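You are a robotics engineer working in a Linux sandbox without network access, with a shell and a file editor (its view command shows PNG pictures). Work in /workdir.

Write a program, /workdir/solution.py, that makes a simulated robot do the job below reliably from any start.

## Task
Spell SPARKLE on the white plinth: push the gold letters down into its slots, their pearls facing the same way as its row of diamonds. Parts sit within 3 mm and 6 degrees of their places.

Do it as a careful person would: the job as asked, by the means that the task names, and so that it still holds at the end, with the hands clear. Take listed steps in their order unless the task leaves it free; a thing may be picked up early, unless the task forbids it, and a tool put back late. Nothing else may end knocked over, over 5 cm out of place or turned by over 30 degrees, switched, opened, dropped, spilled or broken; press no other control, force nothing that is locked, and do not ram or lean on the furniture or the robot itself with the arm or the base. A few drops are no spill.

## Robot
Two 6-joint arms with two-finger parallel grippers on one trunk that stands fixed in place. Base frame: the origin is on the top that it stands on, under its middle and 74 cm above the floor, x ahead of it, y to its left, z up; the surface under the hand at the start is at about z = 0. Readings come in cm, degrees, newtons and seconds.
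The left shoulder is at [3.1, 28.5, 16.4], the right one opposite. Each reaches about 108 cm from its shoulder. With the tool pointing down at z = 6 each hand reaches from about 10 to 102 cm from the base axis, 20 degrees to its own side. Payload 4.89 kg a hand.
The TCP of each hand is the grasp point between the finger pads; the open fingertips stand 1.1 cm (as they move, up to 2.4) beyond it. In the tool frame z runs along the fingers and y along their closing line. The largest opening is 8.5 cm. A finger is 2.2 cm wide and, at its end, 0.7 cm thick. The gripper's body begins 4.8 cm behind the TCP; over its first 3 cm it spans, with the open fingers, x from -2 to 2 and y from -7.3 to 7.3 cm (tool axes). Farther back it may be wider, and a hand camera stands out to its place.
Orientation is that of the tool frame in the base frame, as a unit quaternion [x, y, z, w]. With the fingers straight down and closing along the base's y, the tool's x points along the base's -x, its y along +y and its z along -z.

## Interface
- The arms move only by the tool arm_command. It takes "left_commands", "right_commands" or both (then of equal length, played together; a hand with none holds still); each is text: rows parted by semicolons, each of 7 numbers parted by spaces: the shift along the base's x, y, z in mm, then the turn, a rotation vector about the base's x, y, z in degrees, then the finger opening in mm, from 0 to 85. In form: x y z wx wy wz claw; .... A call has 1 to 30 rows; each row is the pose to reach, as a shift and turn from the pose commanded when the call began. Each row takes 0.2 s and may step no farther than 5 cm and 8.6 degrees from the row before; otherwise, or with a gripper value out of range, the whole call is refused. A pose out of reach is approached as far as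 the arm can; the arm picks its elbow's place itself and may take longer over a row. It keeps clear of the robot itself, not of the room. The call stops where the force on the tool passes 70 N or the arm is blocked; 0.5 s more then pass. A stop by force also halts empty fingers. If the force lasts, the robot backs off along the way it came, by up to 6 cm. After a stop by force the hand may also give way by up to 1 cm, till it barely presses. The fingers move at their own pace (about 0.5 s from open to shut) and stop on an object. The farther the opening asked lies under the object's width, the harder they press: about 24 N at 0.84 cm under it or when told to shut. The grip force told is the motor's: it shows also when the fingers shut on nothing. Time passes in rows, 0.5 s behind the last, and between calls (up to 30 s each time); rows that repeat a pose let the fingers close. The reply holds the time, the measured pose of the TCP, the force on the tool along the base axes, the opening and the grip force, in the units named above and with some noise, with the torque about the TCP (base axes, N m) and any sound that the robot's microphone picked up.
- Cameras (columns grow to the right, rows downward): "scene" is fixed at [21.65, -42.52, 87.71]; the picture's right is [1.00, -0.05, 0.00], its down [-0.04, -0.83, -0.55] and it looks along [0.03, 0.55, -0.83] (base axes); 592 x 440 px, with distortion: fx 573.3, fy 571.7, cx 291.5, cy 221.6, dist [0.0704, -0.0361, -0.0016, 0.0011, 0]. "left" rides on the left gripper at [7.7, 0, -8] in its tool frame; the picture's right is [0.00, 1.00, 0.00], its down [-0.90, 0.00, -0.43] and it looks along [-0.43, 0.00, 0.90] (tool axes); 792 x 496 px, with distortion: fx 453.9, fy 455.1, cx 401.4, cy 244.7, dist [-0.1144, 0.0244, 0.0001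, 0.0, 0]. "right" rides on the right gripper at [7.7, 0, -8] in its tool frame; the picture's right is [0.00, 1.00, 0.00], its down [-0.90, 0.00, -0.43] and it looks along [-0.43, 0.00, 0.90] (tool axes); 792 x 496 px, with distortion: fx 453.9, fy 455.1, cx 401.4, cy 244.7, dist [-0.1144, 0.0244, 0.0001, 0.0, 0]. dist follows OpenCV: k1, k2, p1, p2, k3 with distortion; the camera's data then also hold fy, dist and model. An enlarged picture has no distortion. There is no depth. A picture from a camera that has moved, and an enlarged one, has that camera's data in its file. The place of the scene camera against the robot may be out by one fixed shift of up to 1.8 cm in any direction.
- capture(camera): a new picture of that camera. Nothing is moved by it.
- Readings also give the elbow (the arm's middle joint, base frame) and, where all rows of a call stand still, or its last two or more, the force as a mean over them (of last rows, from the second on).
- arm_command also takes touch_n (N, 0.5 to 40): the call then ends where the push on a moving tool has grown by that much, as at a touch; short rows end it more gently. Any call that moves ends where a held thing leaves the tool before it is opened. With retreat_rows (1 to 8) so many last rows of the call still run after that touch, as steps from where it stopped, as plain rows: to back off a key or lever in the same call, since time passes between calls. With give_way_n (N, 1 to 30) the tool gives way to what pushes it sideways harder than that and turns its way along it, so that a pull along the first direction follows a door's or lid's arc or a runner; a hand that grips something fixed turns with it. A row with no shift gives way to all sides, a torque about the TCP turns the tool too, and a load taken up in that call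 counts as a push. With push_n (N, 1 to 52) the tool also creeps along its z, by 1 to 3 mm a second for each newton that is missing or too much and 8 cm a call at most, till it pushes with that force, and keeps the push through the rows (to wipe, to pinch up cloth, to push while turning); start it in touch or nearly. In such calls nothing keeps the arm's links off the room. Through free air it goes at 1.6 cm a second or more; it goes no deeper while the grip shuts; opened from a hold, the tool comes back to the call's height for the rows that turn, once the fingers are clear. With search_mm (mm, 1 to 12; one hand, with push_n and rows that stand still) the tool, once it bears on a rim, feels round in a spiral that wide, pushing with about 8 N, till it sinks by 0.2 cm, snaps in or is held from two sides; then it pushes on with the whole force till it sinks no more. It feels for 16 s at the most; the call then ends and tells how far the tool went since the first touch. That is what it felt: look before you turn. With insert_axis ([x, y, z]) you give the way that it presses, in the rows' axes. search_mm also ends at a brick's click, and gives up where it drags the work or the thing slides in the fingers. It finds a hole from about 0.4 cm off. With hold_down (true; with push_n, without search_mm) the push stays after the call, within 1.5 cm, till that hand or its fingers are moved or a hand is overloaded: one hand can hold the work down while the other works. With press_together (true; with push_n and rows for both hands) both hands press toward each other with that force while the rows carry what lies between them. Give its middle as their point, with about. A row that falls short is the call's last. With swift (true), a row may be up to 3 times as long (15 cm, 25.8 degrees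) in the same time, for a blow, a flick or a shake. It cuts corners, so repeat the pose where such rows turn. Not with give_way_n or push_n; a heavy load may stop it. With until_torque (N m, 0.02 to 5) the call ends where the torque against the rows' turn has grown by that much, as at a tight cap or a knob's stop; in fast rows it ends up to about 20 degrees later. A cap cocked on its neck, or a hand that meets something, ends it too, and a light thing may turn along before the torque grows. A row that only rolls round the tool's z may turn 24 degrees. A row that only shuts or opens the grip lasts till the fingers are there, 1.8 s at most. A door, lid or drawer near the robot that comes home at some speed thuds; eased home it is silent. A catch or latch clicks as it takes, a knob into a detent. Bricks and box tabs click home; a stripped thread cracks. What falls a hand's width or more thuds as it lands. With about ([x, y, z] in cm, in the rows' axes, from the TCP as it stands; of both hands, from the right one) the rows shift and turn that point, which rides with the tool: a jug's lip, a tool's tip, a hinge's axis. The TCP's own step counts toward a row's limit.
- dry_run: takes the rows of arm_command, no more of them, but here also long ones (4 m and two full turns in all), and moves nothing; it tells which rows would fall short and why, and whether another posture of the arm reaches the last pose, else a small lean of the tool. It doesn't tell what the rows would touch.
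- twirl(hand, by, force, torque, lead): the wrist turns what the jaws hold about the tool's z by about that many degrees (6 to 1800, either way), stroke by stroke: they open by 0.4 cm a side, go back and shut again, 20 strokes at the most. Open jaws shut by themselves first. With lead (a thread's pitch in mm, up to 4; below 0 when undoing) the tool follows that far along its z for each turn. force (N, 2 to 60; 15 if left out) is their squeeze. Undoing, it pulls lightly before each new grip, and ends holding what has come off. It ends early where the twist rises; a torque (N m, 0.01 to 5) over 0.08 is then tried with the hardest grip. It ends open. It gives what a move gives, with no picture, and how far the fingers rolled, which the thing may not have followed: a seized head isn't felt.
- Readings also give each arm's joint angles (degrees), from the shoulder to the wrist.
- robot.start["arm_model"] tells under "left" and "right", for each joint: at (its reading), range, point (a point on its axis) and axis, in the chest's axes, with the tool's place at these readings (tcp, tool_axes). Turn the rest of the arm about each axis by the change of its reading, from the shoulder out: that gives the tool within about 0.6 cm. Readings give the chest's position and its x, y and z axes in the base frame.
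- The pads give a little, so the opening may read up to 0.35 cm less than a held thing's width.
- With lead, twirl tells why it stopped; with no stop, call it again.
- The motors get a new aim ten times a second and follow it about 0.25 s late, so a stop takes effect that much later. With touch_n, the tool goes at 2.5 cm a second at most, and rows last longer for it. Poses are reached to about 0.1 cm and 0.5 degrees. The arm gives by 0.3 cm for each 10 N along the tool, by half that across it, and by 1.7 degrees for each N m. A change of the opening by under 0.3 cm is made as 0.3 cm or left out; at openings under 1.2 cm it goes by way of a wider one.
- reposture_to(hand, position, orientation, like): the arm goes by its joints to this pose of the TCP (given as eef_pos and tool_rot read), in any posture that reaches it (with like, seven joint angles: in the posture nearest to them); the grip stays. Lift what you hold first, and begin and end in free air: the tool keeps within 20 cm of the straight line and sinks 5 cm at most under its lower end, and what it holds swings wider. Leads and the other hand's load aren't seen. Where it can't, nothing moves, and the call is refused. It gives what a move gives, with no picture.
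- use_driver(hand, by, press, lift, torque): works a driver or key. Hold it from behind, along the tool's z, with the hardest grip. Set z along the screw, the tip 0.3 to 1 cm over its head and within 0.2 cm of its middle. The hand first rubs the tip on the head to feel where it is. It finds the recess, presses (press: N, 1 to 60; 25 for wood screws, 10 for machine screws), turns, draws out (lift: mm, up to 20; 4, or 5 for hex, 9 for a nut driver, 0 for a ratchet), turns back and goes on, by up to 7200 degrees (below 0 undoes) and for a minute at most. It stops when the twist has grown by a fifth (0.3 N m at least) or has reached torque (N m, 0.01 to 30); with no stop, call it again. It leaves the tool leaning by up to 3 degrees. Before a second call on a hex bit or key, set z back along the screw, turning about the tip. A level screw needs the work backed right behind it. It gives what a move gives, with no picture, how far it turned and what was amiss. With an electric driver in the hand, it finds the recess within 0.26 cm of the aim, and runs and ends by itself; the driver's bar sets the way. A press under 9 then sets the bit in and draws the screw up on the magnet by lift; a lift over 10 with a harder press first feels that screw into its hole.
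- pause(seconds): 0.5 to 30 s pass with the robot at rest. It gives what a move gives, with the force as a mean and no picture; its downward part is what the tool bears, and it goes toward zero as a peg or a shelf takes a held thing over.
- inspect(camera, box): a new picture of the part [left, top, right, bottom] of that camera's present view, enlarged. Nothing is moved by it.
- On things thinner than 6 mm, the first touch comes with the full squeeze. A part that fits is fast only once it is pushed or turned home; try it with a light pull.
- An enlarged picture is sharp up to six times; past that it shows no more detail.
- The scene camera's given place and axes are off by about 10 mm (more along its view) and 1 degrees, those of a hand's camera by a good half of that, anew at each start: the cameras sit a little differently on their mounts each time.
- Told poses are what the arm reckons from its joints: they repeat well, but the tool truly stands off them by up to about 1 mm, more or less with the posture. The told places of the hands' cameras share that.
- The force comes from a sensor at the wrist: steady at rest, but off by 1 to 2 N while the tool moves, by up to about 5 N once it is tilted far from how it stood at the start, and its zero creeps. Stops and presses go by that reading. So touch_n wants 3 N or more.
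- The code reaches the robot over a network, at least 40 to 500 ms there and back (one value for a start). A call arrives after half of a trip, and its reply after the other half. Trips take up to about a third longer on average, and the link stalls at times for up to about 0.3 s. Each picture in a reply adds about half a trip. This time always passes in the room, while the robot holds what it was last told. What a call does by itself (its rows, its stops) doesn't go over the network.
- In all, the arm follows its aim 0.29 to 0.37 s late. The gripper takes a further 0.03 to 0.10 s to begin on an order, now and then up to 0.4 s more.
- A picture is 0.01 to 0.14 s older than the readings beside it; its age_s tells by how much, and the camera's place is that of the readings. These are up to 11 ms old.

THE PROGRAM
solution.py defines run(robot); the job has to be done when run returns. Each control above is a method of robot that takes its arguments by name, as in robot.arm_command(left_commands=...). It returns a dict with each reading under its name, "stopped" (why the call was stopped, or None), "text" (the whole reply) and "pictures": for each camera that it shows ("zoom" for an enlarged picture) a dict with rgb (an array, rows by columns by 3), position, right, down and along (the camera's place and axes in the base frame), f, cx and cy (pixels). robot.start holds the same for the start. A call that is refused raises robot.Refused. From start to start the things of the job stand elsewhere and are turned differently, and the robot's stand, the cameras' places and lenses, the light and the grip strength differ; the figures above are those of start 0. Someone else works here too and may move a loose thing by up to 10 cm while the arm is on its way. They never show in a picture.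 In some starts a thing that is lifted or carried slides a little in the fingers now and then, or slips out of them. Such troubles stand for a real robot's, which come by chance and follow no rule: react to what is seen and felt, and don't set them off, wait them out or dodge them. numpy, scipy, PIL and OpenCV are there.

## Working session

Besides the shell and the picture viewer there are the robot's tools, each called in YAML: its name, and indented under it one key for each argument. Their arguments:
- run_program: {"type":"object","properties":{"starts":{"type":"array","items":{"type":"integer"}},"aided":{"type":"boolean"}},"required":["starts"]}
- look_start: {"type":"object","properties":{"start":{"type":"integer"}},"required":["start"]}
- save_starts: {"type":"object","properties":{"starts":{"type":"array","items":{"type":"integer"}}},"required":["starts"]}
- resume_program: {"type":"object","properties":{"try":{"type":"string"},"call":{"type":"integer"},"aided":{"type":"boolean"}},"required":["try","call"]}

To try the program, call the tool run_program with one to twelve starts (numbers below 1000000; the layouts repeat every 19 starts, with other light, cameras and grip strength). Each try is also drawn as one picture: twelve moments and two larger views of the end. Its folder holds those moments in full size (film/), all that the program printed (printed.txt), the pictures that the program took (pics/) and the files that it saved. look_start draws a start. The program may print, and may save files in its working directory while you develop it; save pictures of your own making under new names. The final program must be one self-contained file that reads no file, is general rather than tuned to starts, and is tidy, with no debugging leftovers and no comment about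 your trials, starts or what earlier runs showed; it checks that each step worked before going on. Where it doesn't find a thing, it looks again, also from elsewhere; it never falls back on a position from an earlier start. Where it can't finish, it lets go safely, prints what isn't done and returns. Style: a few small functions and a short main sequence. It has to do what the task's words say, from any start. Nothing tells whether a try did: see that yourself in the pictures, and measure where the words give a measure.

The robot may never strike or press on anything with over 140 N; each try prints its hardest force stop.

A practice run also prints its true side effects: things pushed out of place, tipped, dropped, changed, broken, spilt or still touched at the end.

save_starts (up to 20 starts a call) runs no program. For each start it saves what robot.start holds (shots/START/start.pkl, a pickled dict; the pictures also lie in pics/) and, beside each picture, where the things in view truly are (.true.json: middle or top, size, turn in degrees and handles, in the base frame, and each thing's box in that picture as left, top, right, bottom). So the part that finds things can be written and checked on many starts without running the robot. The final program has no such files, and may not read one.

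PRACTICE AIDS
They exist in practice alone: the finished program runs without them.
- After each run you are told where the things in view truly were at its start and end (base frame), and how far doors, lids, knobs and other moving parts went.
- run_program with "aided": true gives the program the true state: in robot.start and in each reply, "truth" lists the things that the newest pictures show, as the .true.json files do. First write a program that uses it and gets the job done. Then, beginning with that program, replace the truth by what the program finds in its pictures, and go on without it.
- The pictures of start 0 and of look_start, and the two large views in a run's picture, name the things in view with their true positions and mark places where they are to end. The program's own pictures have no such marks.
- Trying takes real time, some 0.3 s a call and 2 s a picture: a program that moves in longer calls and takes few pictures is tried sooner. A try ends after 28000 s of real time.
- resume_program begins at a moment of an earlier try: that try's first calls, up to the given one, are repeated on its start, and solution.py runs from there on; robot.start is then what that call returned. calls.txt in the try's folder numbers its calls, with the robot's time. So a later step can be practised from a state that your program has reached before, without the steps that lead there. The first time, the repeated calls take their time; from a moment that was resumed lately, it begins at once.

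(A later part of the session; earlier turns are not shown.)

```bash
cd /workdir; ls; ls dev src; wc -l src/*; cat src/a_geom.py src/b_arm.py src/c_shape.py
```

```text
dev
old
pics
runs
shots
solution.py
src
start0
trace.txt
v
dev:
basic.py
build.sh
common.py
e1.py
e2.py
e3.py
e4.py
edit.py
ev0.py
load.py
meas0.py
mont.py
shape0.py
side0.py
sum.sh
t_a.py
t_all.py
t_cal.py
t_col.py
t_d.py
t_dry.py
t_gold.py
t_k.py
t_k2.py
t_k3.py
t_kin.py
t_mos.py
t_p.py
t_plan.py
t_rec.py
t_rec2.py
t_rng.py
t_shape.py
t_short.py
t_side.py
t_st.py
t_tight.py
t_tight2.py
t_tight3.py
t_tight4.py
t_tight5.py
t_w.py
t_why.py
t_x.py
t_y.py
util.py
walls.py
x_collect.py
x_debug.py
x_probe.py

src:
a_geom.py
b_arm.py
c_shape.py
d_move.py
e_view.py
f_fit.py
g_find.py
h_letters.py
i_grips.py
j_do.py
   89 src/a_geom.py
  112 src/b_arm.py
  129 src/c_shape.py
  254 src/d_move.py
  170 src/e_view.py
  107 src/f_fit.py
  178 src/g_find.py
  194 src/h_letters.py
  182 src/i_grips.py
  283 src/j_do.py
 1698 total
"""Spell SPARKLE on the plinth.

The hand cameras find the plinth, the stands and the letters. Each letter is picked up, passed
to the other hand if it needs a new grip, and lowered into its slot. Lengths are in cm, angles
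in degrees and poses are 4 x 4 matrices. A letter's frame has x along its foot bar, y towards
its back and z up from the bar's underside; the plinth's frame is that of its middle letter.
"""
from collections import namedtuple
from contextlib import suppress
from dataclasses import dataclass, field, replace
from functools import cache, cached_property
from itertools import product

import cv2
import numpy as np
from scipy import ndimage
from scipy.spatial.distance import cdist
from scipy.spatial.transform import Rotation

WORD = "SPARKLE"
HANDS = ("left", "right")
OTHER = {"left": "right", "right": "left"}
X, Y, Z = np.eye(3)


class Trouble(Exception):
    """A step did not work."""


class NoWay(Trouble):
    """A move was not made, for want of a free way."""


# ---------------------------------------------------------------- poses

def pose(position=(0, 0, 0), rotation=np.eye(3)):
    position, rotation = np.asarray(position, float), np.asarray(rotation, float)
    out = np.zeros(np.broadcast_shapes(position.shape[:-1], rotation.shape[:-2]) + (4, 4))
    out[..., :3, :3], out[..., :3, 3], out[..., 3, 3] = rotation, position, 1
    return out


def turn(vector):
    return Rotation.from_rotvec(vector, degrees=True).as_matrix()


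def turn_between(a, b):
    return Rotation.from_matrix(b[..., :3, :3] @ a[:3, :3].T).as_rotvec(degrees=True)


def nudge(step):
    """The pose of a shift and a rotation vector."""
    return pose(step[:3], turn(step[3:6]))


def place(frame, points):
    return np.asarray(points) @ np.swapaxes(frame[..., :3, :3], -1, -2) + frame[..., None, :3, 3]


def dot(a, b):
    return (a * b).sum(-1)


def length(v):
    return np.sqrt(dot(v, v))


def unit(v):
    return v / (length(v)[..., None] + 1e-12)


def bearing(azimuth, elevation):
    azimuth, elevation = np.broadcast_arrays(np.radians(azimuth), np.radians(elevation))
    return np.stack([np.cos(azimuth) * np.cos(elevation), np.sin(azimuth) * np.cos(elevation), np.sin(elevation)], -1)


def heading(frame):
    return np.degrees(np.arctan2(frame[1, 0], frame[0, 0]))


def mismatch(a, b):
    """The distance and the angle between two poses."""
    return length(a[:3, 3] - b[:3, 3]), length(turn_between(a, b))


inverse = np.linalg.inv
ABOUT_FACE = np.diag([-1., -1, 1, 1])


# ---------------------------------------------------------------- the arms' shape and reach

SHOULDER = np.array([6, 42, 16.4])  # the left arm; the right one is its mirror image
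UPPER_ARM, FOREARM, WRIST_ASIDE, WRIST_AHEAD, TOOL = 42.5, 39.2, 13.4, 10.0, 24.2
MIRROR = {"left": np.array([1, 1, 1]), "right": np.array([1, -1, 1])}
JOINT_LOW = np.array([-120, -90, 14, -60, 18, -170])
JOINT_HIGH = np.array([120, 100, 160, 265, 162, 170])
JOINT_COST = np.array([1.5, 1, 1, .6, .6, .3]) / 100
HOME = {"left": np.array([-30., -8, 80, 72, 90, 0]), "right": np.array([-5., -8, 80, 72, 90, 0])}
PARKING = np.array([(pan, lift, bend, lift + bend, 90, 0) for pan in range(-75, 106, 15)
                    for lift, bend in ((-8, 80), (-25, 95), (-5, 50), (-25, 60))], float)
PANS = np.arange(-120, 121, 2)
DRUM = np.insert(SHOULDER - 13.8 * bearing(90 - PANS, 0), 3, 8.8, axis=1)  # a ball round the shoulder's drum, at each pan
POST = np.array([[0, 0, 2, 6.0], [3, 0, 8, 5.0], [-4, 0, 8, 5.0]]
                + [[0, 0, z, 3.5] for z in range(12, 100, 5)])


def skeleton(hand, joints):
    """Shoulder, elbow, the two wrist points, the shoulder's axis and the tool pose."""
    pan, lift, bend, pitch, swing, roll = np.radians(joints).T[..., None]
    ahead, aside = X * np.cos(pan) - Y * np.sin(pan), X * np.sin(pan) + Y * np.cos(pan)

    def leaning(angle):
        return ahead * np.sin(angle) + Z * np.cos(angle)

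    elbow = SHOULDER + UPPER_ARM * leaning(lift)
    wrist = elbow + FOREARM * leaning(lift + bend)
    link = leaning(lift + bend - pitch + np.pi / 2)
    centre = wrist - WRIST_ASIDE * aside + WRIST_AHEAD * link
    z = -leaning(lift + bend - pitch) * np.sin(swing) - aside * np.cos(swing)
    x = np.cross(z, link) * np.sin(roll) - link * np.cos(roll)
    shoulder, elbow, wrist, centre, aside, x, z = (
        v * MIRROR[hand] for v in (SHOULDER + 0 * x, elbow, wrist, centre, aside, x, z))
    tool = pose(centre + TOOL * z, np.stack([x, np.cross(z, x), z], -1))
    return shoulder, elbow, wrist, centre, aside, tool


def joints_for(hand, tool):
    """The joint angles for tool poses, with NaN where a pose is out of reach."""
    x, z, tip = (tool[..., :3, k] * MIRROR[hand] for k in (0, 2, 3))
    centre = tip - TOOL * z - SHOULDER
    with np.errstate(invalid="ignore", divide="ignore"):
        radius = length(centre[..., :2])
        pan = -np.arctan2(centre[..., 1], centre[..., 0]) - np.arcsin(WRIST_ASIDE / radius)
        aside = X * np.sin(pan)[..., None] + Y * np.cos(pan)[..., None]
        ahead, link = np.cross(aside, Z), unit(np.cross(z, aside))
        wrist = centre - WRIST_AHEAD * link
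        out, up = dot(wrist, ahead), wrist[..., 2]
        bend = np.arccos((out**2 + up**2 - UPPER_ARM**2 - FOREARM**2) / (2 * UPPER_ARM * FOREARM))
        lift = np.arctan2(out, up) - np.arctan2(FOREARM * np.sin(bend), UPPER_ARM + FOREARM * np.cos(bend))
        pitch = (lift + bend + np.arctan2(link[..., 2], dot(link, ahead)) + 1.3) % (2 * np.pi) - 1.3
        roll = np.arctan2(dot(x, np.cross(z, link)), -dot(x, link))
        joints = np.degrees(np.stack([pan, lift, bend, pitch, np.arccos(-dot(z, aside)), roll], -1))
    allowed = ((joints > JOINT_LOW) & (joints < JOINT_HIGH)).all(-1) & (radius > WRIST_ASIDE + 2.5)
    return np.where(allowed[..., None], joints, np.nan)


def fingertip(opening):
    """How far the fingertips stand beyond the TCP."""
    return np.sqrt(5.715**2 - (opening / 2 - .5)**2) - 3.3


@cache
def hand_balls(opening):
    """Balls (x, y, z, radius) that fill the fingers and, the last five, the gripper's body and camera."""
    gap, tip = opening / 2, fingertip(opening)
    finger = [(x, gap + .35, tip - z, .37) for x in (-.75, 0, .75) for z in (.35, 1.05, 1.75, 2.5, 3.3)]
    finger += [(x, gap + .95, tip - z, .4) for x in (-.35, .35) for z in (1, 1.8, 2.6, 3.4)]
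    finger += [(x, gap + y, tip - 4.8, 1) for x, y in ((-1, 1), (1, 1), (-.5, 2.4), (.5, 2.4))]
    finger += [(0, y, z, 1.4) for y, z in np.linspace((gap + 2.4, tip - 4.8), (6, -8.3), 4)[1:]]
    finger += [(0, 2, -7.2, 2.4)]
    body = [(0, 0, -12, 4.4), (0, 0, -16, 4.4), (-4.5, 0, -10, 2.8), (8, 0, -9.7, 2.6), (5.3, 0, -11, 1.5)]
    return np.vstack([finger, np.array(finger) * [1, -1, 1, 1], body])


def hands_at(tools, openings):
    return moved_balls(tools, np.array([hand_balls(round(opening, 1)) for opening in openings]))


def moved_balls(frame, balls):
    centres = place(frame, balls[..., :3])
    return np.concatenate([centres, np.broadcast_to(balls[..., 3:], centres.shape[:-1] + (1,))], -1)


def arm_balls(hand, joints):
    """Balls that fill the arm's foot, its upper arm, its forearm and its wrist."""
    shoulder, elbow, wrist, centre, aside, tool = skeleton(hand, joints)
    along = tool[..., :3, 2]

    def chain(a, b, count, radius):
        centres = np.linspace(a, b, count, axis=-2)
        return np.concatenate([centres, np.full(centres.shape[:-1] + (1,), radius)], -1)

    foot = [chain(shoulder - 14 * Z, shoulder - 14 * Z, 1, 7.8), chain(shoulder - 8 * Z, shoulder + 2 * Z, 3, 6.4),
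            chain(shoulder - 6 * aside, shoulder - 15 * aside, 3, 6.4)]
    upper = [chain(shoulder - 13.8 * aside + .12 * (elbow - shoulder), elbow - 13.8 * aside, 8, 5.6)]
    fore = [chain(elbow - 2 * aside, elbow - 15 * aside, 3, 6.2), chain(elbow - .7 * aside, wrist, 9, 4.4)]
    bent = wrist - WRIST_ASIDE * aside
    end = [chain(wrist + aside, bent, 4, 4.5), chain(1.15 * bent - .15 * centre, centre, 3, 4.5),
           chain(centre - 2 * along, centre + 5 * along, 3, 4.5)]
    return [np.concatenate(part, -2) for part in (foot, upper, fore, end)]


def ball_gap(a, b):
    """The least gap between two sets of balls, for each of a's postures."""
    if b.ndim == 2:
        apart = cdist(a[..., :3].reshape(-1, 3), b[:, :3]).reshape(a.shape[:-1] + (-1,))
    else:
        apart = length(a[..., None, :3] - b[..., None, :, :3])
    return (apart - a[..., 3:] - b[..., None, :, 3]).min((-1, -2))


# ---------------------------------------------------------------- the shapes of the things

STROKE = .475  # half the width of a letter's strokes
BOWL = [(-1.4, 5.5), (.2, 5.5), (1.1, 5.1), (1.45, 4.25), (1.1, 3.37), (.2, 3), (-1.4, 3)]
STEM = [(-1.4, .55), (-1.4, 5.5)]
STROKES = {
    "S": [[(1.3, 4.7), (.75, 5.3), (0, 5.5), (-.75, 5.3), (-1.3, 4.6), (-1.1, 3.65), (0, 3.2), (1.1, 2.75),
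           (1.3, 1.75), (.75, 1.1), (0, .9), (-.75, 1.1), (-1.3, 1.7)]],
    "P": [STEM, BOWL],
    "A": [[(-1.5, .55), (-.17, 5.5), (.17, 5.5), (1.5, .55)], [(-1, 2.25), (1, 2.25)]],
    "R": [STEM, BOWL, [(-.1, 3), (1.35, .55)]],
    "K": [STEM, [(1.3, 5.5), (-1.1, 3)], [(-.45, 3.6), (1.35, .55)]],
    "L": [STEM, [(-1.4, .92), (1.45, .92)]],
    "E": [STEM, [(-1.4, 5.5), (1.45, 5.5)], [(-1.4, 3.2), (.9, 3.2)], [(-1.4, .92), (1.45, .92)]],
    "T": [[(0, .55), (0, 5.5)], [(-1.45, 5.5), (1.45, 5.5)]],
}
LETTER_BALLS = np.array([(x, 0, z, .9) for x in (-1.5, 0, 1.5) for z in np.linspace(-.5, 5.3, 5)])
SIZES = {"plinth": (36, 7, 2.8), "stand": (15.6, 16, 2)}  # their frames lie in the middle of the top
LEEWAY = {"plinth": (.1, .1, 0), "stand": (.6, .4, 0)}  # for how roughly their places are known
SLOTS = 5.0 * np.arange(-3, 4)
SLOT = (2.12, .92)
SEATS = {letter: pose(x * X) for letter, x in zip(WORD, SLOTS)}


def rectangle(left, right, low, high):
    return np.array([(left, low), (right, low), (right, high), (left, high)], float)


def capsule(a, b, radius):
    angles = np.arctan2(b[1] - a[1], b[0] - a[0]) + np.radians(np.linspace(-90, 90, 6))
    cap = radius * np.c_[np.cos(angles), np.sin(angles)]
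    return np.vstack([b + cap, a - cap])


def segments(letter):
    return [np.array(pair) for line in STROKES[letter] for pair in zip(line, line[1:])]


def prisms(letter):
    """A letter as convex outlines in (x, z), each with half its thickness."""
    foot = [(rectangle(-2.2, 2.2, 0, .45), .7), (rectangle(-1, 1, -1.05, 0), .4), (rectangle(-.9, .9, -1.2, -1), .3)]
    return foot + [(capsule(a, b, STROKE), .5) for a, b in segments(letter)]


def upright(flat, y=0.):
    return np.insert(flat, 1, y, axis=-1)


def spaced(a, b, step):
    count = max(round(length(b - a) / step), 1)
    return a + (np.arange(count)[:, None] + .5) / count * (b - a)


def border(outline, step):
    """Points along an anticlockwise outline, each with the outward normal there."""
    sides = zip(outline, np.roll(outline, -1, 0))
    return np.array([(p, unit(b - a)[::-1] * [1, -1]) for a, b in sides for p in spaced(a, b, step)])


@cache
def letter_edges(letter):
    """Points on a letter's edges, each with the normals of the two faces that meet there."""
    edges = []
    for outline, half in prisms(letter):
        for side in (-1, 1):
            edges += [(upright(p, side * half), upright(n), side * Y) for p, n in border(outline, .25)]
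        normals = border(outline, 99)[:, 1]
        for p, n, m in zip(outline, normals, np.roll(normals, 1, 0)):
            edges += [(upright(p, y * half), upright(n), upright(m)) for y in (-.6, -.2, .2, .6)]
    return np.array(edges)


@cache
def letter_hulls(letter):
    """The corners of a letter's convex pieces, its ridges of pearls among them."""
    hulls = [np.vstack([upright(outline, -half), upright(outline, half)]) for outline, half in prisms(letter)]
    return hulls + [upright(np.vstack([capsule(a, b, .12)]), -.74) for a, b in segments(letter)]


@cache
def letter_core(letter):
    """Points along the middle of a letter's strokes and of its bar."""
    return upright(np.vstack([spaced(a, b, .9) for a, b in segments(letter) + [np.array([(-2.3, .2), (2.3, .2)])]]))


@cache
def letter_map(letter):
    """The distance from a letter's outline, on a half-millimetre grid that begins at (-6, -5)."""
    outside = np.ones((300, 240), np.uint8)
    for outline, _ in prisms(letter):
        cv2.fillConvexPoly(outside, np.round(20 * (outline + [6, 5])).astype(np.int32), 0)
    return cv2.distanceTransform(outside, cv2.DIST_L2, cv2.DIST_MASK_PRECISE) / 20


def letter_gap(letter, points):
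    """How far points, given in a letter's frame, are from it."""
    flat = points[..., ::2] + [6, 5]
    within = np.clip(flat, 0, [11.9, 14.9])
    column, row = np.moveaxis((20 * within + .5).astype(int), -1, 0)
    return np.hypot(letter_map(letter)[row, column] + length(flat - within), np.maximum(np.abs(points[..., 1]) - .7, 0))


@cache
def block_edges(kind):
    """Like letter_edges: the rim of a block's top, and the rims of the plinth's slots."""
    long, wide, _ = np.array(SIZES[kind]) / 2
    rims = [border(rectangle(-long, long, -wide, wide), 1)]
    if kind == "plinth":
        rims += [border(rectangle(x - SLOT[0] / 2, x + SLOT[0] / 2, -SLOT[1] / 2, SLOT[1] / 2)[::-1], .3) for x in SLOTS]
    return np.array([((*p, 0), (*n, 0), Z) for p, n in np.vstack(rims)])


def box_of(name, frame):
    """The middle and the half sizes of the box round a thing."""
    if name in STROKES:
        return frame @ pose(2.4 * Z), np.array([2.2, .7, 3.6])
    half = np.array(SIZES[name.split()[0]]) / 2
    return frame @ pose(-half[2] * Z), half


def thing_gap(name, frame, balls):
    """The least gap between a thing and each set of balls."""
    if name in STROKES:
        return (letter_gap(name, place(inverse(frame), balls[..., :3])) - balls[..., 3]).min(-1)
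    centre, half = box_of(name, frame)
    outside = np.abs(place(inverse(centre), balls[..., :3])) - half - LEEWAY[name.split()[0]]
    return (length(np.maximum(outside, 0)) - balls[..., 3]).min(-1)
```

```bash
cd /workdir; cat src/d_move.py src/e_view.py
```

```text
# ---------------------------------------------------------------- the cell and moving in it

CLUTTER = 9.0  # nothing on the table is higher than this
PLAY = 1.4  # the fingers open this much wider than what they go round
BERTH = 1.5  # the extra room that an arm's links want from the other arm
FRONT_LIMIT, RIGHT_LIMIT, LEFT_LIMIT = 69, -54.5, 85  # the arms keep within these, short of the walls and the shelf
FOOT = {hand: arm_balls(hand, HOME[hand])[0][:4] for hand in HANDS}
NOTHING = np.array([[0, 0, -99, 0]])


@dataclass
class Cell:
    """The robot and what it knows."""
    robot: object
    now: dict
    claw: dict = field(default_factory=lambda: dict.fromkeys(HANDS, 8.5))
    things: dict = field(default_factory=dict)  # name: pose in the base frame
    held: dict = field(default_factory=dict)  # hand: (letter, the tool's pose in the letter's frame)
    mount: dict = field(default_factory=dict)  # hand: the camera's true pose in its told one
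    front_known: bool = False
    unsure: bool = True
    setbacks: int = 0
    dice: np.random.Generator = field(default_factory=lambda: np.random.default_rng(0))

    def tool(self, hand):
        return pose(self.now[hand + "_eef_pos"], Rotation.from_quat(self.now[hand + "_tool_rot"]).as_matrix())

    def joints(self, hand):
        return np.delete(self.now[hand + "_joint angles"], 2)

    def opening(self, hand):
        return round(self.now[hand + "_opening"], 1)

    def free_hands(self):
        return [hand for hand in HANDS if hand not in self.held]

    def load(self, hand):
        """The pose of the letter in a hand."""
        return self.tool(hand) @ inverse(self.held[hand][1])

    def slot(self, letter):
        return self.things["plinth"] @ SEATS[letter]


def room_gap(balls, floor):
    x, y, z, radius = np.moveaxis(balls, -1, 0)
    return (np.min([z - floor, FRONT_LIMIT - x, y - RIGHT_LIMIT, LEFT_LIMIT - y], 0) - radius).min(-1)


def things_gap(things, balls):
    return np.min([thing_gap(name, frame, balls) for name, frame in things.items()], 0)


def letter_poses(cell):
    return [frame for name, frame in cell.things.items() if name in STROKES]


def drum_gap(hand, pan, frames):
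    """The least gap between an arm's shoulder drum, on its way out to a pan, and letters at these poses."""
    letters = np.vstack([NOTHING, *(moved_balls(frame, LETTER_BALLS) for frame in frames)])
    gaps = ball_gap(DRUM[:, None] * np.r_[MIRROR[hand], 1], letters)
    return np.interp(pan, PANS, np.minimum.accumulate(gaps[::-1])[::-1])


def least_pan(cell, hand):
    """An arm stays on the inner side of the letters that its drum would strike, and of the one about to stand there."""
    frames = letter_poses(cell) + [cell.slot(letter) for letter, _ in cell.held.values()]
    return PANS[np.argmax(drum_gap(hand, PANS, frames) > 0)]


def usable_joints(cell, hand, tools):
    joints = joints_for(hand, tools)
    return np.where(joints[..., :1] >= least_pan(cell, hand), joints, np.nan)


def gripper_balls(cell, hand):
    """The gripper as it is, with its load, in the tool frame."""
    load = [moved_balls(inverse(cell.held[hand][1]), LETTER_BALLS)] if hand in cell.held else []
    return np.vstack(load + [hand_balls(round(cell.claw[hand], 1) or cell.opening(hand))])


def link_balls(hand, joints):
    return np.concatenate(arm_balls(hand, joints), -2)[..., 4:, :] + [0, 0, 0, BERTH]


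def body_balls(cell, hand, joints=None):
    """All of an arm that moves, as the other arm has to keep clear of it."""
    joints = cell.joints(hand) if joints is None else joints
    gripper = moved_balls(skeleton(hand, joints)[-1], gripper_balls(cell, hand))
    return np.concatenate([link_balls(hand, joints), gripper], -2)


def clearance(hand, joints, gripper, floor=CLUTTER, others=NOTHING):
    """The least gap, in each posture, between an arm and the room, the robot and other balls. The post wants a wide one."""
    foot, upper, fore, end = arm_balls(hand, joints)
    gripper = moved_balls(skeleton(hand, joints)[-1], gripper)
    front, links = np.concatenate([end, gripper], -2), np.concatenate([upper, fore, end], -2)
    whole = np.concatenate([links, gripper], -2)
    return np.min([room_gap(gripper, floor), room_gap(links, max(floor, CLUTTER - 1)) - .5,
                   (ball_gap(whole, POST) - 1) / 3, ball_gap(whole, FOOT[OTHER[hand]]) - 1,
                   ball_gap(links, others) - 1 - BERTH, ball_gap(gripper, others) - 1,
                   ball_gap(front, np.concatenate([foot, upper], -2)) - 2,
                   ball_gap(gripper[..., -5:, :], fore[..., 3:, :]) - 1], 0)


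def effort(a, b):
    return length((b - a) * JOINT_COST)


def shuffled(cell, costs):
    """After setbacks, chance has a say, so that a choice that failed is not made again and again."""
    return costs + .08 * cell.setbacks * cell.dice.random(len(costs))


def find_route(cell, hand, goal, margin=2.0):
    """Postures from the present one to the goal with free straight joint moves between them."""
    start, gripper, others = cell.joints(hand), gripper_balls(cell, hand), body_balls(cell, OTHER[hand])
    ends = clearance(hand, np.array([start, goal]), gripper, others=others)

    def free(a, b):
        line = np.linspace(a, b, int(np.abs((b - a) * JOINT_COST).max() * 50) + 4)
        need = np.min([margin + 0 * line[:, 0], ends[0] - .2 + 4 * effort(start, line), ends[1] - .2 + 4 * effort(goal, line)], 0)
        return all((clearance(hand, line[k::4], gripper, others=others) > need[k::4]).all() for k in (1, 3, 0, 2))

    if not ends[1] > 0:
        return None
    if free(start, goal):
        return [start, goal]
    vias = start + cell.dice.uniform(-.1, 1.1, (500, 1)) * (goal - start)
    vias += cell.dice.normal(size=(500, 6)) * cell.dice.random((500, 1)) * [30, 30, 30, 40, 30, 30]

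    def shortest(postures, count):
        postures = np.clip(postures, np.r_[least_pan(cell, hand), JOINT_LOW[1:]], JOINT_HIGH)
        postures = postures[clearance(hand, postures, gripper, others=others) > margin + 1]
        return list(postures[np.argsort(effort(start, postures) + effort(postures, goal))[:count]])

    trees = [[start]], [[goal]]
    for via in shortest(vias, 80) + shortest(PARKING, 20):
        joined = []
        for tree in trees:
            nearest = tree[:1] + sorted(tree[1:], key=lambda path: effort(path[-1], via))[:1]
            joined.append(next((path + [via] for path in nearest if free(path[-1], via)), None))
            tree += filter(None, joined[-1:])
        if all(joined):
            return joined[0] + joined[1][-2::-1]
    return None


def play(cell, hand, poses, **options):
    """Move through tool poses; True if the last one was reached."""
    for first in range(0, len(poses), 26):
        part, origin = poses[first:first + 26], cell.tool(hand)
        rows = [(*(10 * (p[:3, 3] - origin[:3, 3])), *turn_between(origin, p), 10 * cell.claw[hand]) for p in part]
        text = "; ".join(" ".join(f"{value:.2f}" for value in row) for row in rows)
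        cell.now = cell.robot.arm_command(**{hand + "_commands": text}, **options)
        stopped = cell.now["stopped"]
        if stopped and "left the tool" in stopped:
            cell.now = cell.robot.pause(seconds=1.5)
        for holder in list(cell.held):
            if cell.opening(holder) < .5:
                cell.unsure = True
                raise Trouble(f"{cell.held.pop(holder)[0]} slipped out of the {holder} hand")
        if stopped or length(cell.tool(hand)[:3, 3] - part[-1][:3, 3]) > .6:
            return False
    return True


def follow(cell, hand, route, goal=None):
    if route is None:
        raise NoWay(f"the {hand} arm has no free way")
    poses = []
    for a, b in zip(route, route[1:]):
        line = skeleton(hand, np.linspace(a, b, 41))[-1]
        steps = [max(length(q[:3, 3] - p[:3, 3]) / 4.2, length(turn_between(p, q)) / 7.5) for p, q in zip(line, line[1:])]
        count = int(max(40 * max(steps), np.abs(b - a).max() / 9)) + 1
        shares = np.r_[.4, np.arange(1, count), count - .3, count] / count
        poses += list(skeleton(hand, a + shares[:, None] * (b - a))[-1])
    if play(cell, hand, poses + [poses[-1] if goal is None else goal]):
        return
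    if not cell.now["stopped"]:
        raise NoWay(f"the {hand} arm fell short")
    cell.unsure, cell.setbacks = True, cell.setbacks + 3
    reached = np.argmin([sum(mismatch(passed, cell.tool(hand))) for passed in poses])
    slide(cell, hand, poses[max(reached - 2, 0)])
    raise Trouble(f"the {hand} arm was stopped on its way")


def make_way(cell, hand, needed=NOTHING, wanted=NOTHING):
    """Park an arm clear of the needed balls and, as far as it can be, of the wanted ones."""
    room = clearance(hand, PARKING, gripper_balls(cell, hand), others=body_balls(cell, OTHER[hand]))
    postures = PARKING[(PARKING[:, 0] >= least_pan(cell, hand)) & (room > 2)]
    body = body_balls(cell, hand, postures)
    costs = np.maximum(6 - ball_gap(body, needed), 0) + .15 * np.clip(6 - ball_gap(body, wanted), 0, 12)
    for joints in postures[np.argsort(shuffled(cell, costs + effort(cell.joints(hand), postures)))[:5]]:
        with suppress(NoWay):
            return follow(cell, hand, find_route(cell, hand, joints))


def travel(cell, hand, goal, then=(), sight=NOTHING, shoo=True):
    """Go to a tool pose through free air. The other arm leaves if it is in the way there, then or of the sight."""
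    joints, other = joints_for(hand, np.array([goal, *then])), OTHER[hand]
    if np.isnan(joints).any():
        raise NoWay(f"the {hand} arm does not reach there")
    needed = np.vstack([*body_balls(cell, hand, joints), sight])
    if shoo:
        if ball_gap(needed, body_balls(cell, other)) > 2 and cell.joints(other)[0] > least_pan(cell, other) - 1:
            with suppress(NoWay):
                return follow(cell, hand, find_route(cell, hand, joints[0]), goal)
        make_way(cell, other, needed, np.vstack(body_balls(cell, hand, np.linspace(cell.joints(hand), joints[0], 6))))
    follow(cell, hand, find_route(cell, hand, joints[0]), goal)


def slide(cell, hand, goal, step=1.5, **options):
    """Move the tool in a straight line; True if it got there."""
    origin = cell.tool(hand)
    shift, twist = goal[:3, 3] - origin[:3, 3], turn_between(origin, goal)
    shares = np.linspace(0, 1, int(max(length(shift) / step, length(twist) / 4)) + 2)[1:, None]
    return play(cell, hand, pose(origin[:3, 3] + shares * shift, turn(shares * twist) @ origin[:3, :3]), **options)


def feel(cell, hand, goal, force=6):
    """Slide to a pose that should be reached without a touch."""
    if not slide(cell, hand, goal, .5, touch_n=force):
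        cell.unsure = True
        raise Trouble(f"the {hand} hand met something")


def set_claw(cell, hand, opening):
    cell.claw[hand] = min(opening, 8.5)
    play(cell, hand, [cell.tool(hand)] * 3)


def backed(tools, distance=7):
    return tools @ pose(-distance * Z)


def raised(tools, gripper):
    """The poses straight above these at which the gripper's balls are clear of the clutter."""
    balls = moved_balls(tools, gripper)
    rise = np.maximum(CLUTTER + 1 - (balls[..., 2] - balls[..., 3]).min(-1), 0)
    return pose(rise[..., None] * Z) @ tools


def withdraw(cell, hand):
    """Bring a hand up out of the clutter. If it is to be empty, it first opens and backs away."""
    if hand not in cell.held:
        if cell.claw[hand] == 0:
            set_claw(cell, hand, cell.opening(hand) + PLAY)
        slide(cell, hand, backed(cell.tool(hand)), 1)
    above = raised(cell.tool(hand), gripper_balls(cell, hand))
    if above[2, 3] > cell.tool(hand)[2, 3] + .3:
        slide(cell, hand, above)


# ---------------------------------------------------------------- looking

CAMERA = pose([7.7, 0, -7.97], [[0, -.9028, -.43], [1, 0, 0], [0, -.43, .9028]])


def disc(radius):
    return cv2.getStructuringElement(cv2.MORPH_ELLIPSE, (2 * int(radius) + 1,) * 2)


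def sample(image, pixels, outside=0):
    """The image's values at pixel positions of any shape."""
    flat = pixels.reshape(-1, 2).astype(np.float32)
    rows = np.pad(flat, ((0, -len(flat) % 512 + 512), (0, 0))).reshape(-1, 512, 2)
    values = cv2.remap(image, rows, None, cv2.INTER_LINEAR, borderValue=outside)
    return values.reshape(-1, *image.shape[2:])[:len(flat)].reshape(pixels.shape[:-1] + image.shape[2:])


@dataclass
class View:
    """A picture, where its camera stood, the robot's balls at that time and how far its subject is."""
    hand: str
    rgb: np.ndarray
    lens: np.ndarray
    bend: np.ndarray
    told: np.ndarray
    camera: np.ndarray
    robot: np.ndarray
    distance: float

    @property
    def eye(self):
        return self.camera[:3, 3]

    def scale(self, point):
        """Pixels to the cm at a point."""
        return self.lens[0, 0] / max((point - self.eye) @ self.camera[:3, 2], 1)

    def pixels(self, points):
        local = (points - self.eye) @ self.camera[:3, :3]
        flat = local[..., :2] / np.maximum(local[..., 2:], .5)
        square = np.minimum(dot(flat, flat), 2)[..., None]
        return flat * (1 + self.bend[0] * square + self.bend[1] * square**2) * self.lens.diagonal()[:2] + self.lens[:2, 2]

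    @cached_property
    def smooth(self):
        return cv2.GaussianBlur(self.rgb.astype(np.float32), (0, 0), .7)

    @cached_property
    def light(self):
        return self.smooth.mean(-1)

    @cached_property
    def warmth(self):
        """How much yellower than the grey table each pixel is."""
        yellow = self.smooth[..., :2].mean(-1) - self.smooth[..., 2]
        ratio = (yellow / (self.light + 1))[(self.light > 50) & (self.free > 0)]
        grey = np.median(ratio[ratio < np.percentile(ratio, 20) + .1]) if ratio.size else 0
        return yellow - np.float32(grey) * self.light

    @cached_property
    def tint(self):
        return self.warmth / (self.light + 40)

    @cached_property
    def gold(self):
        """From 0 to 1: whether a pixel shows gold, a narrow glaring strip or a pearl amid these."""
        scale = self.lens[0, 0] / self.distance
        ground = cv2.morphologyEx(self.light, cv2.MORPH_OPEN, np.ones((int(2.2 * scale) | 1,) * 2, np.uint8))
        glare = np.minimum(((self.light - ground) / (self.light + 20) - .1) / .1, (self.light - 170) / 30)
        metal = np.clip(np.maximum((self.tint - .17) / .12, glare), 0, 1)
        pearl = cv2.morphologyEx(metal, cv2.MORPH_CLOSE, disc(.4 * scale + 1)) * np.clip((self.tint - .035) / .03, 0, 1)
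        return cv2.morphologyEx(np.maximum(metal, pearl), cv2.MORPH_CLOSE, disc(.12 * scale + 1))

    @cached_property
    def glare(self):
        return self.gold * np.clip((self.light - 220) / 25, 0, 1)

    @cached_property
    def free(self):
        """1 where the robot is not in the picture."""
        mask = np.ones(self.rgb.shape[:2], np.float32)
        for ball, (u, v) in zip(self.robot, self.pixels(self.robot[:, :3])):
            depth = (ball[:3] - self.eye) @ self.camera[:3, 2]
            if depth > ball[3]:
                cv2.circle(mask, (int(u), int(v)), int(self.lens[0, 0] * ball[3] / depth) + 4, 0, -1)
        return mask

    def sees(self, points, boxes=()):
        """Whether points are in the picture and behind neither the robot nor one of the boxes."""
        rays = points - self.eye
        reach, way = length(rays)[:, None], unit(rays)
        centres = self.robot[:, :3] - self.eye
        along = way @ centres.T
        hit = (dot(centres, centres) - along**2 < (self.robot[:, 3] + .15)**2) & (along > 0) & (along < reach + .3)
        seen = ~hit.any(1) & (sample(np.ones_like(self.light[6:-6, 6:-6]), self.pixels(points) - 6) > .99)
        return seen & ~hidden(self.eye, points, boxes)


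def hidden(eye, points, boxes):
    behind = np.zeros(len(points), bool)
    for centre, half in boxes:
        origin, ray = place(inverse(centre), [eye]), (points - eye) @ centre[:3, :3] + 1e-9
        a, b = (-half - origin) / ray, (half - origin) / ray
        enters, leaves = np.minimum(a, b).max(1), np.maximum(a, b).min(1)
        behind |= (enters < np.minimum(leaves, 1)) & (leaves > 0)
    return behind


def take_view(cell, hand, target):
    picture = cell.robot.capture(camera=hand)["pictures"][hand]
    lens = np.array([[picture["f"], 0, picture["cx"]], [0, picture["fy"], picture["cy"]], [0, 0, 1]])
    axes = Rotation.from_matrix(np.array([picture[axis] for axis in ("right", "down", "along")]).T)
    told = pose(picture["position"], axes.as_matrix())
    balls = [moved_balls(cell.tool(h), hand_balls(cell.opening(h))[:-5 if h == hand else None]) for h in HANDS]
    balls += [part for h in HANDS for part in arm_balls(h, cell.joints(h))]
    return View(hand, picture["rgb"], lens, np.array(picture["dist"]), told,
                told @ cell.mount.get(hand, np.eye(4)), np.vstack(balls + [POST]), length(told[:3, 3] - target))


SIDES = np.vstack([bearing(np.arange(0, 360, step), elevation)
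                   for elevation, step in ((88, 360), (75, 45), (60, 30), (45, 20), (30, 20), (18, 20))])


def sight_line(eyes, target):
    """Balls that fill the way from cameras to a target, but for its last part."""
    return np.linspace(np.insert(eyes, 3, 1, axis=-1), np.r_[target, 3.5], 10, axis=-2)[..., :-2, :]


def viewpoints(cell, hand, target, distance, dislike, roll, others):
    """Costs and tool poses that show the target well, clear of other balls; dislike rates the SIDES to look from."""
    costs = dislike(SIDES)
    sides, costs = SIDES[costs < 3], costs[costs < 3]
    right = unit(np.cross(Z, sides))
    level = np.stack([right, np.cross(-sides, right), -sides], -1)
    ranges = distance * np.array([1, 1.25, 1.6])
    cameras = pose(target + ranges[:, None, None, None] * sides[:, None], level[:, None] @ turn(np.arange(0, 360, 30)[:, None] * Z))
    costs = costs[:, None] + np.array([0, .35, .9])[:, None, None] - cameras[..., :3, 0] @ roll
    eyes, tools = cameras.reshape(-1, 4, 4)[:, :3, 3], cameras.reshape(-1, 4, 4) @ inverse(CAMERA)
    joints = usable_joints(cell, hand, tools)
    costs = shuffled(cell, costs.ravel()) + .3 * effort(cell.joints(hand), joints)
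    found = []
    for some in np.array_split(np.argsort(costs)[:min(1200, np.isfinite(costs).sum())], 20):
        if len(some) and len(found) < 4:
            sight, (foot, upper) = sight_line(eyes[some], target), arm_balls(hand, joints[some])[:2]
            good = clearance(hand, joints[some], gripper_balls(cell, hand), others=others) > 2
            good &= ball_gap(sight, np.concatenate([foot[:, 1:], upper], 1)) > 0
            good &= ball_gap(sight, np.vstack([POST, FOOT[OTHER[hand]], others[others[:, 3] > 2]])) > 0
            found += [(costs[k], hand, tools[k]) for k in some[good]]
    return found[:4]


def look(cell, hands, target, distance, dislike, roll=0 * X, shoo=True):
    """Point the best placed of the hands' cameras at the target and take a picture; None if none gets there."""
    cell.claw.update(dict.fromkeys(hands, 8.5))
    options = []
    for hand in hands:
        body = body_balls(cell, OTHER[hand])
        others = NOTHING if shoo else np.vstack([body, body - [0, 0, 8, 0]])
        options += viewpoints(cell, hand, target, distance, dislike, roll, others)
    for _, hand, tool in sorted(options, key=lambda option: option[0]):
        with suppress(NoWay):
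            travel(cell, hand, tool, sight=sight_line((tool @ CAMERA)[:3, 3], target), shoo=shoo)
            return take_view(cell, hand, target)
    return None


def towards(side):
    return lambda sides: np.arccos(np.clip(sides @ unit(side), -1, 1)) * 2
```

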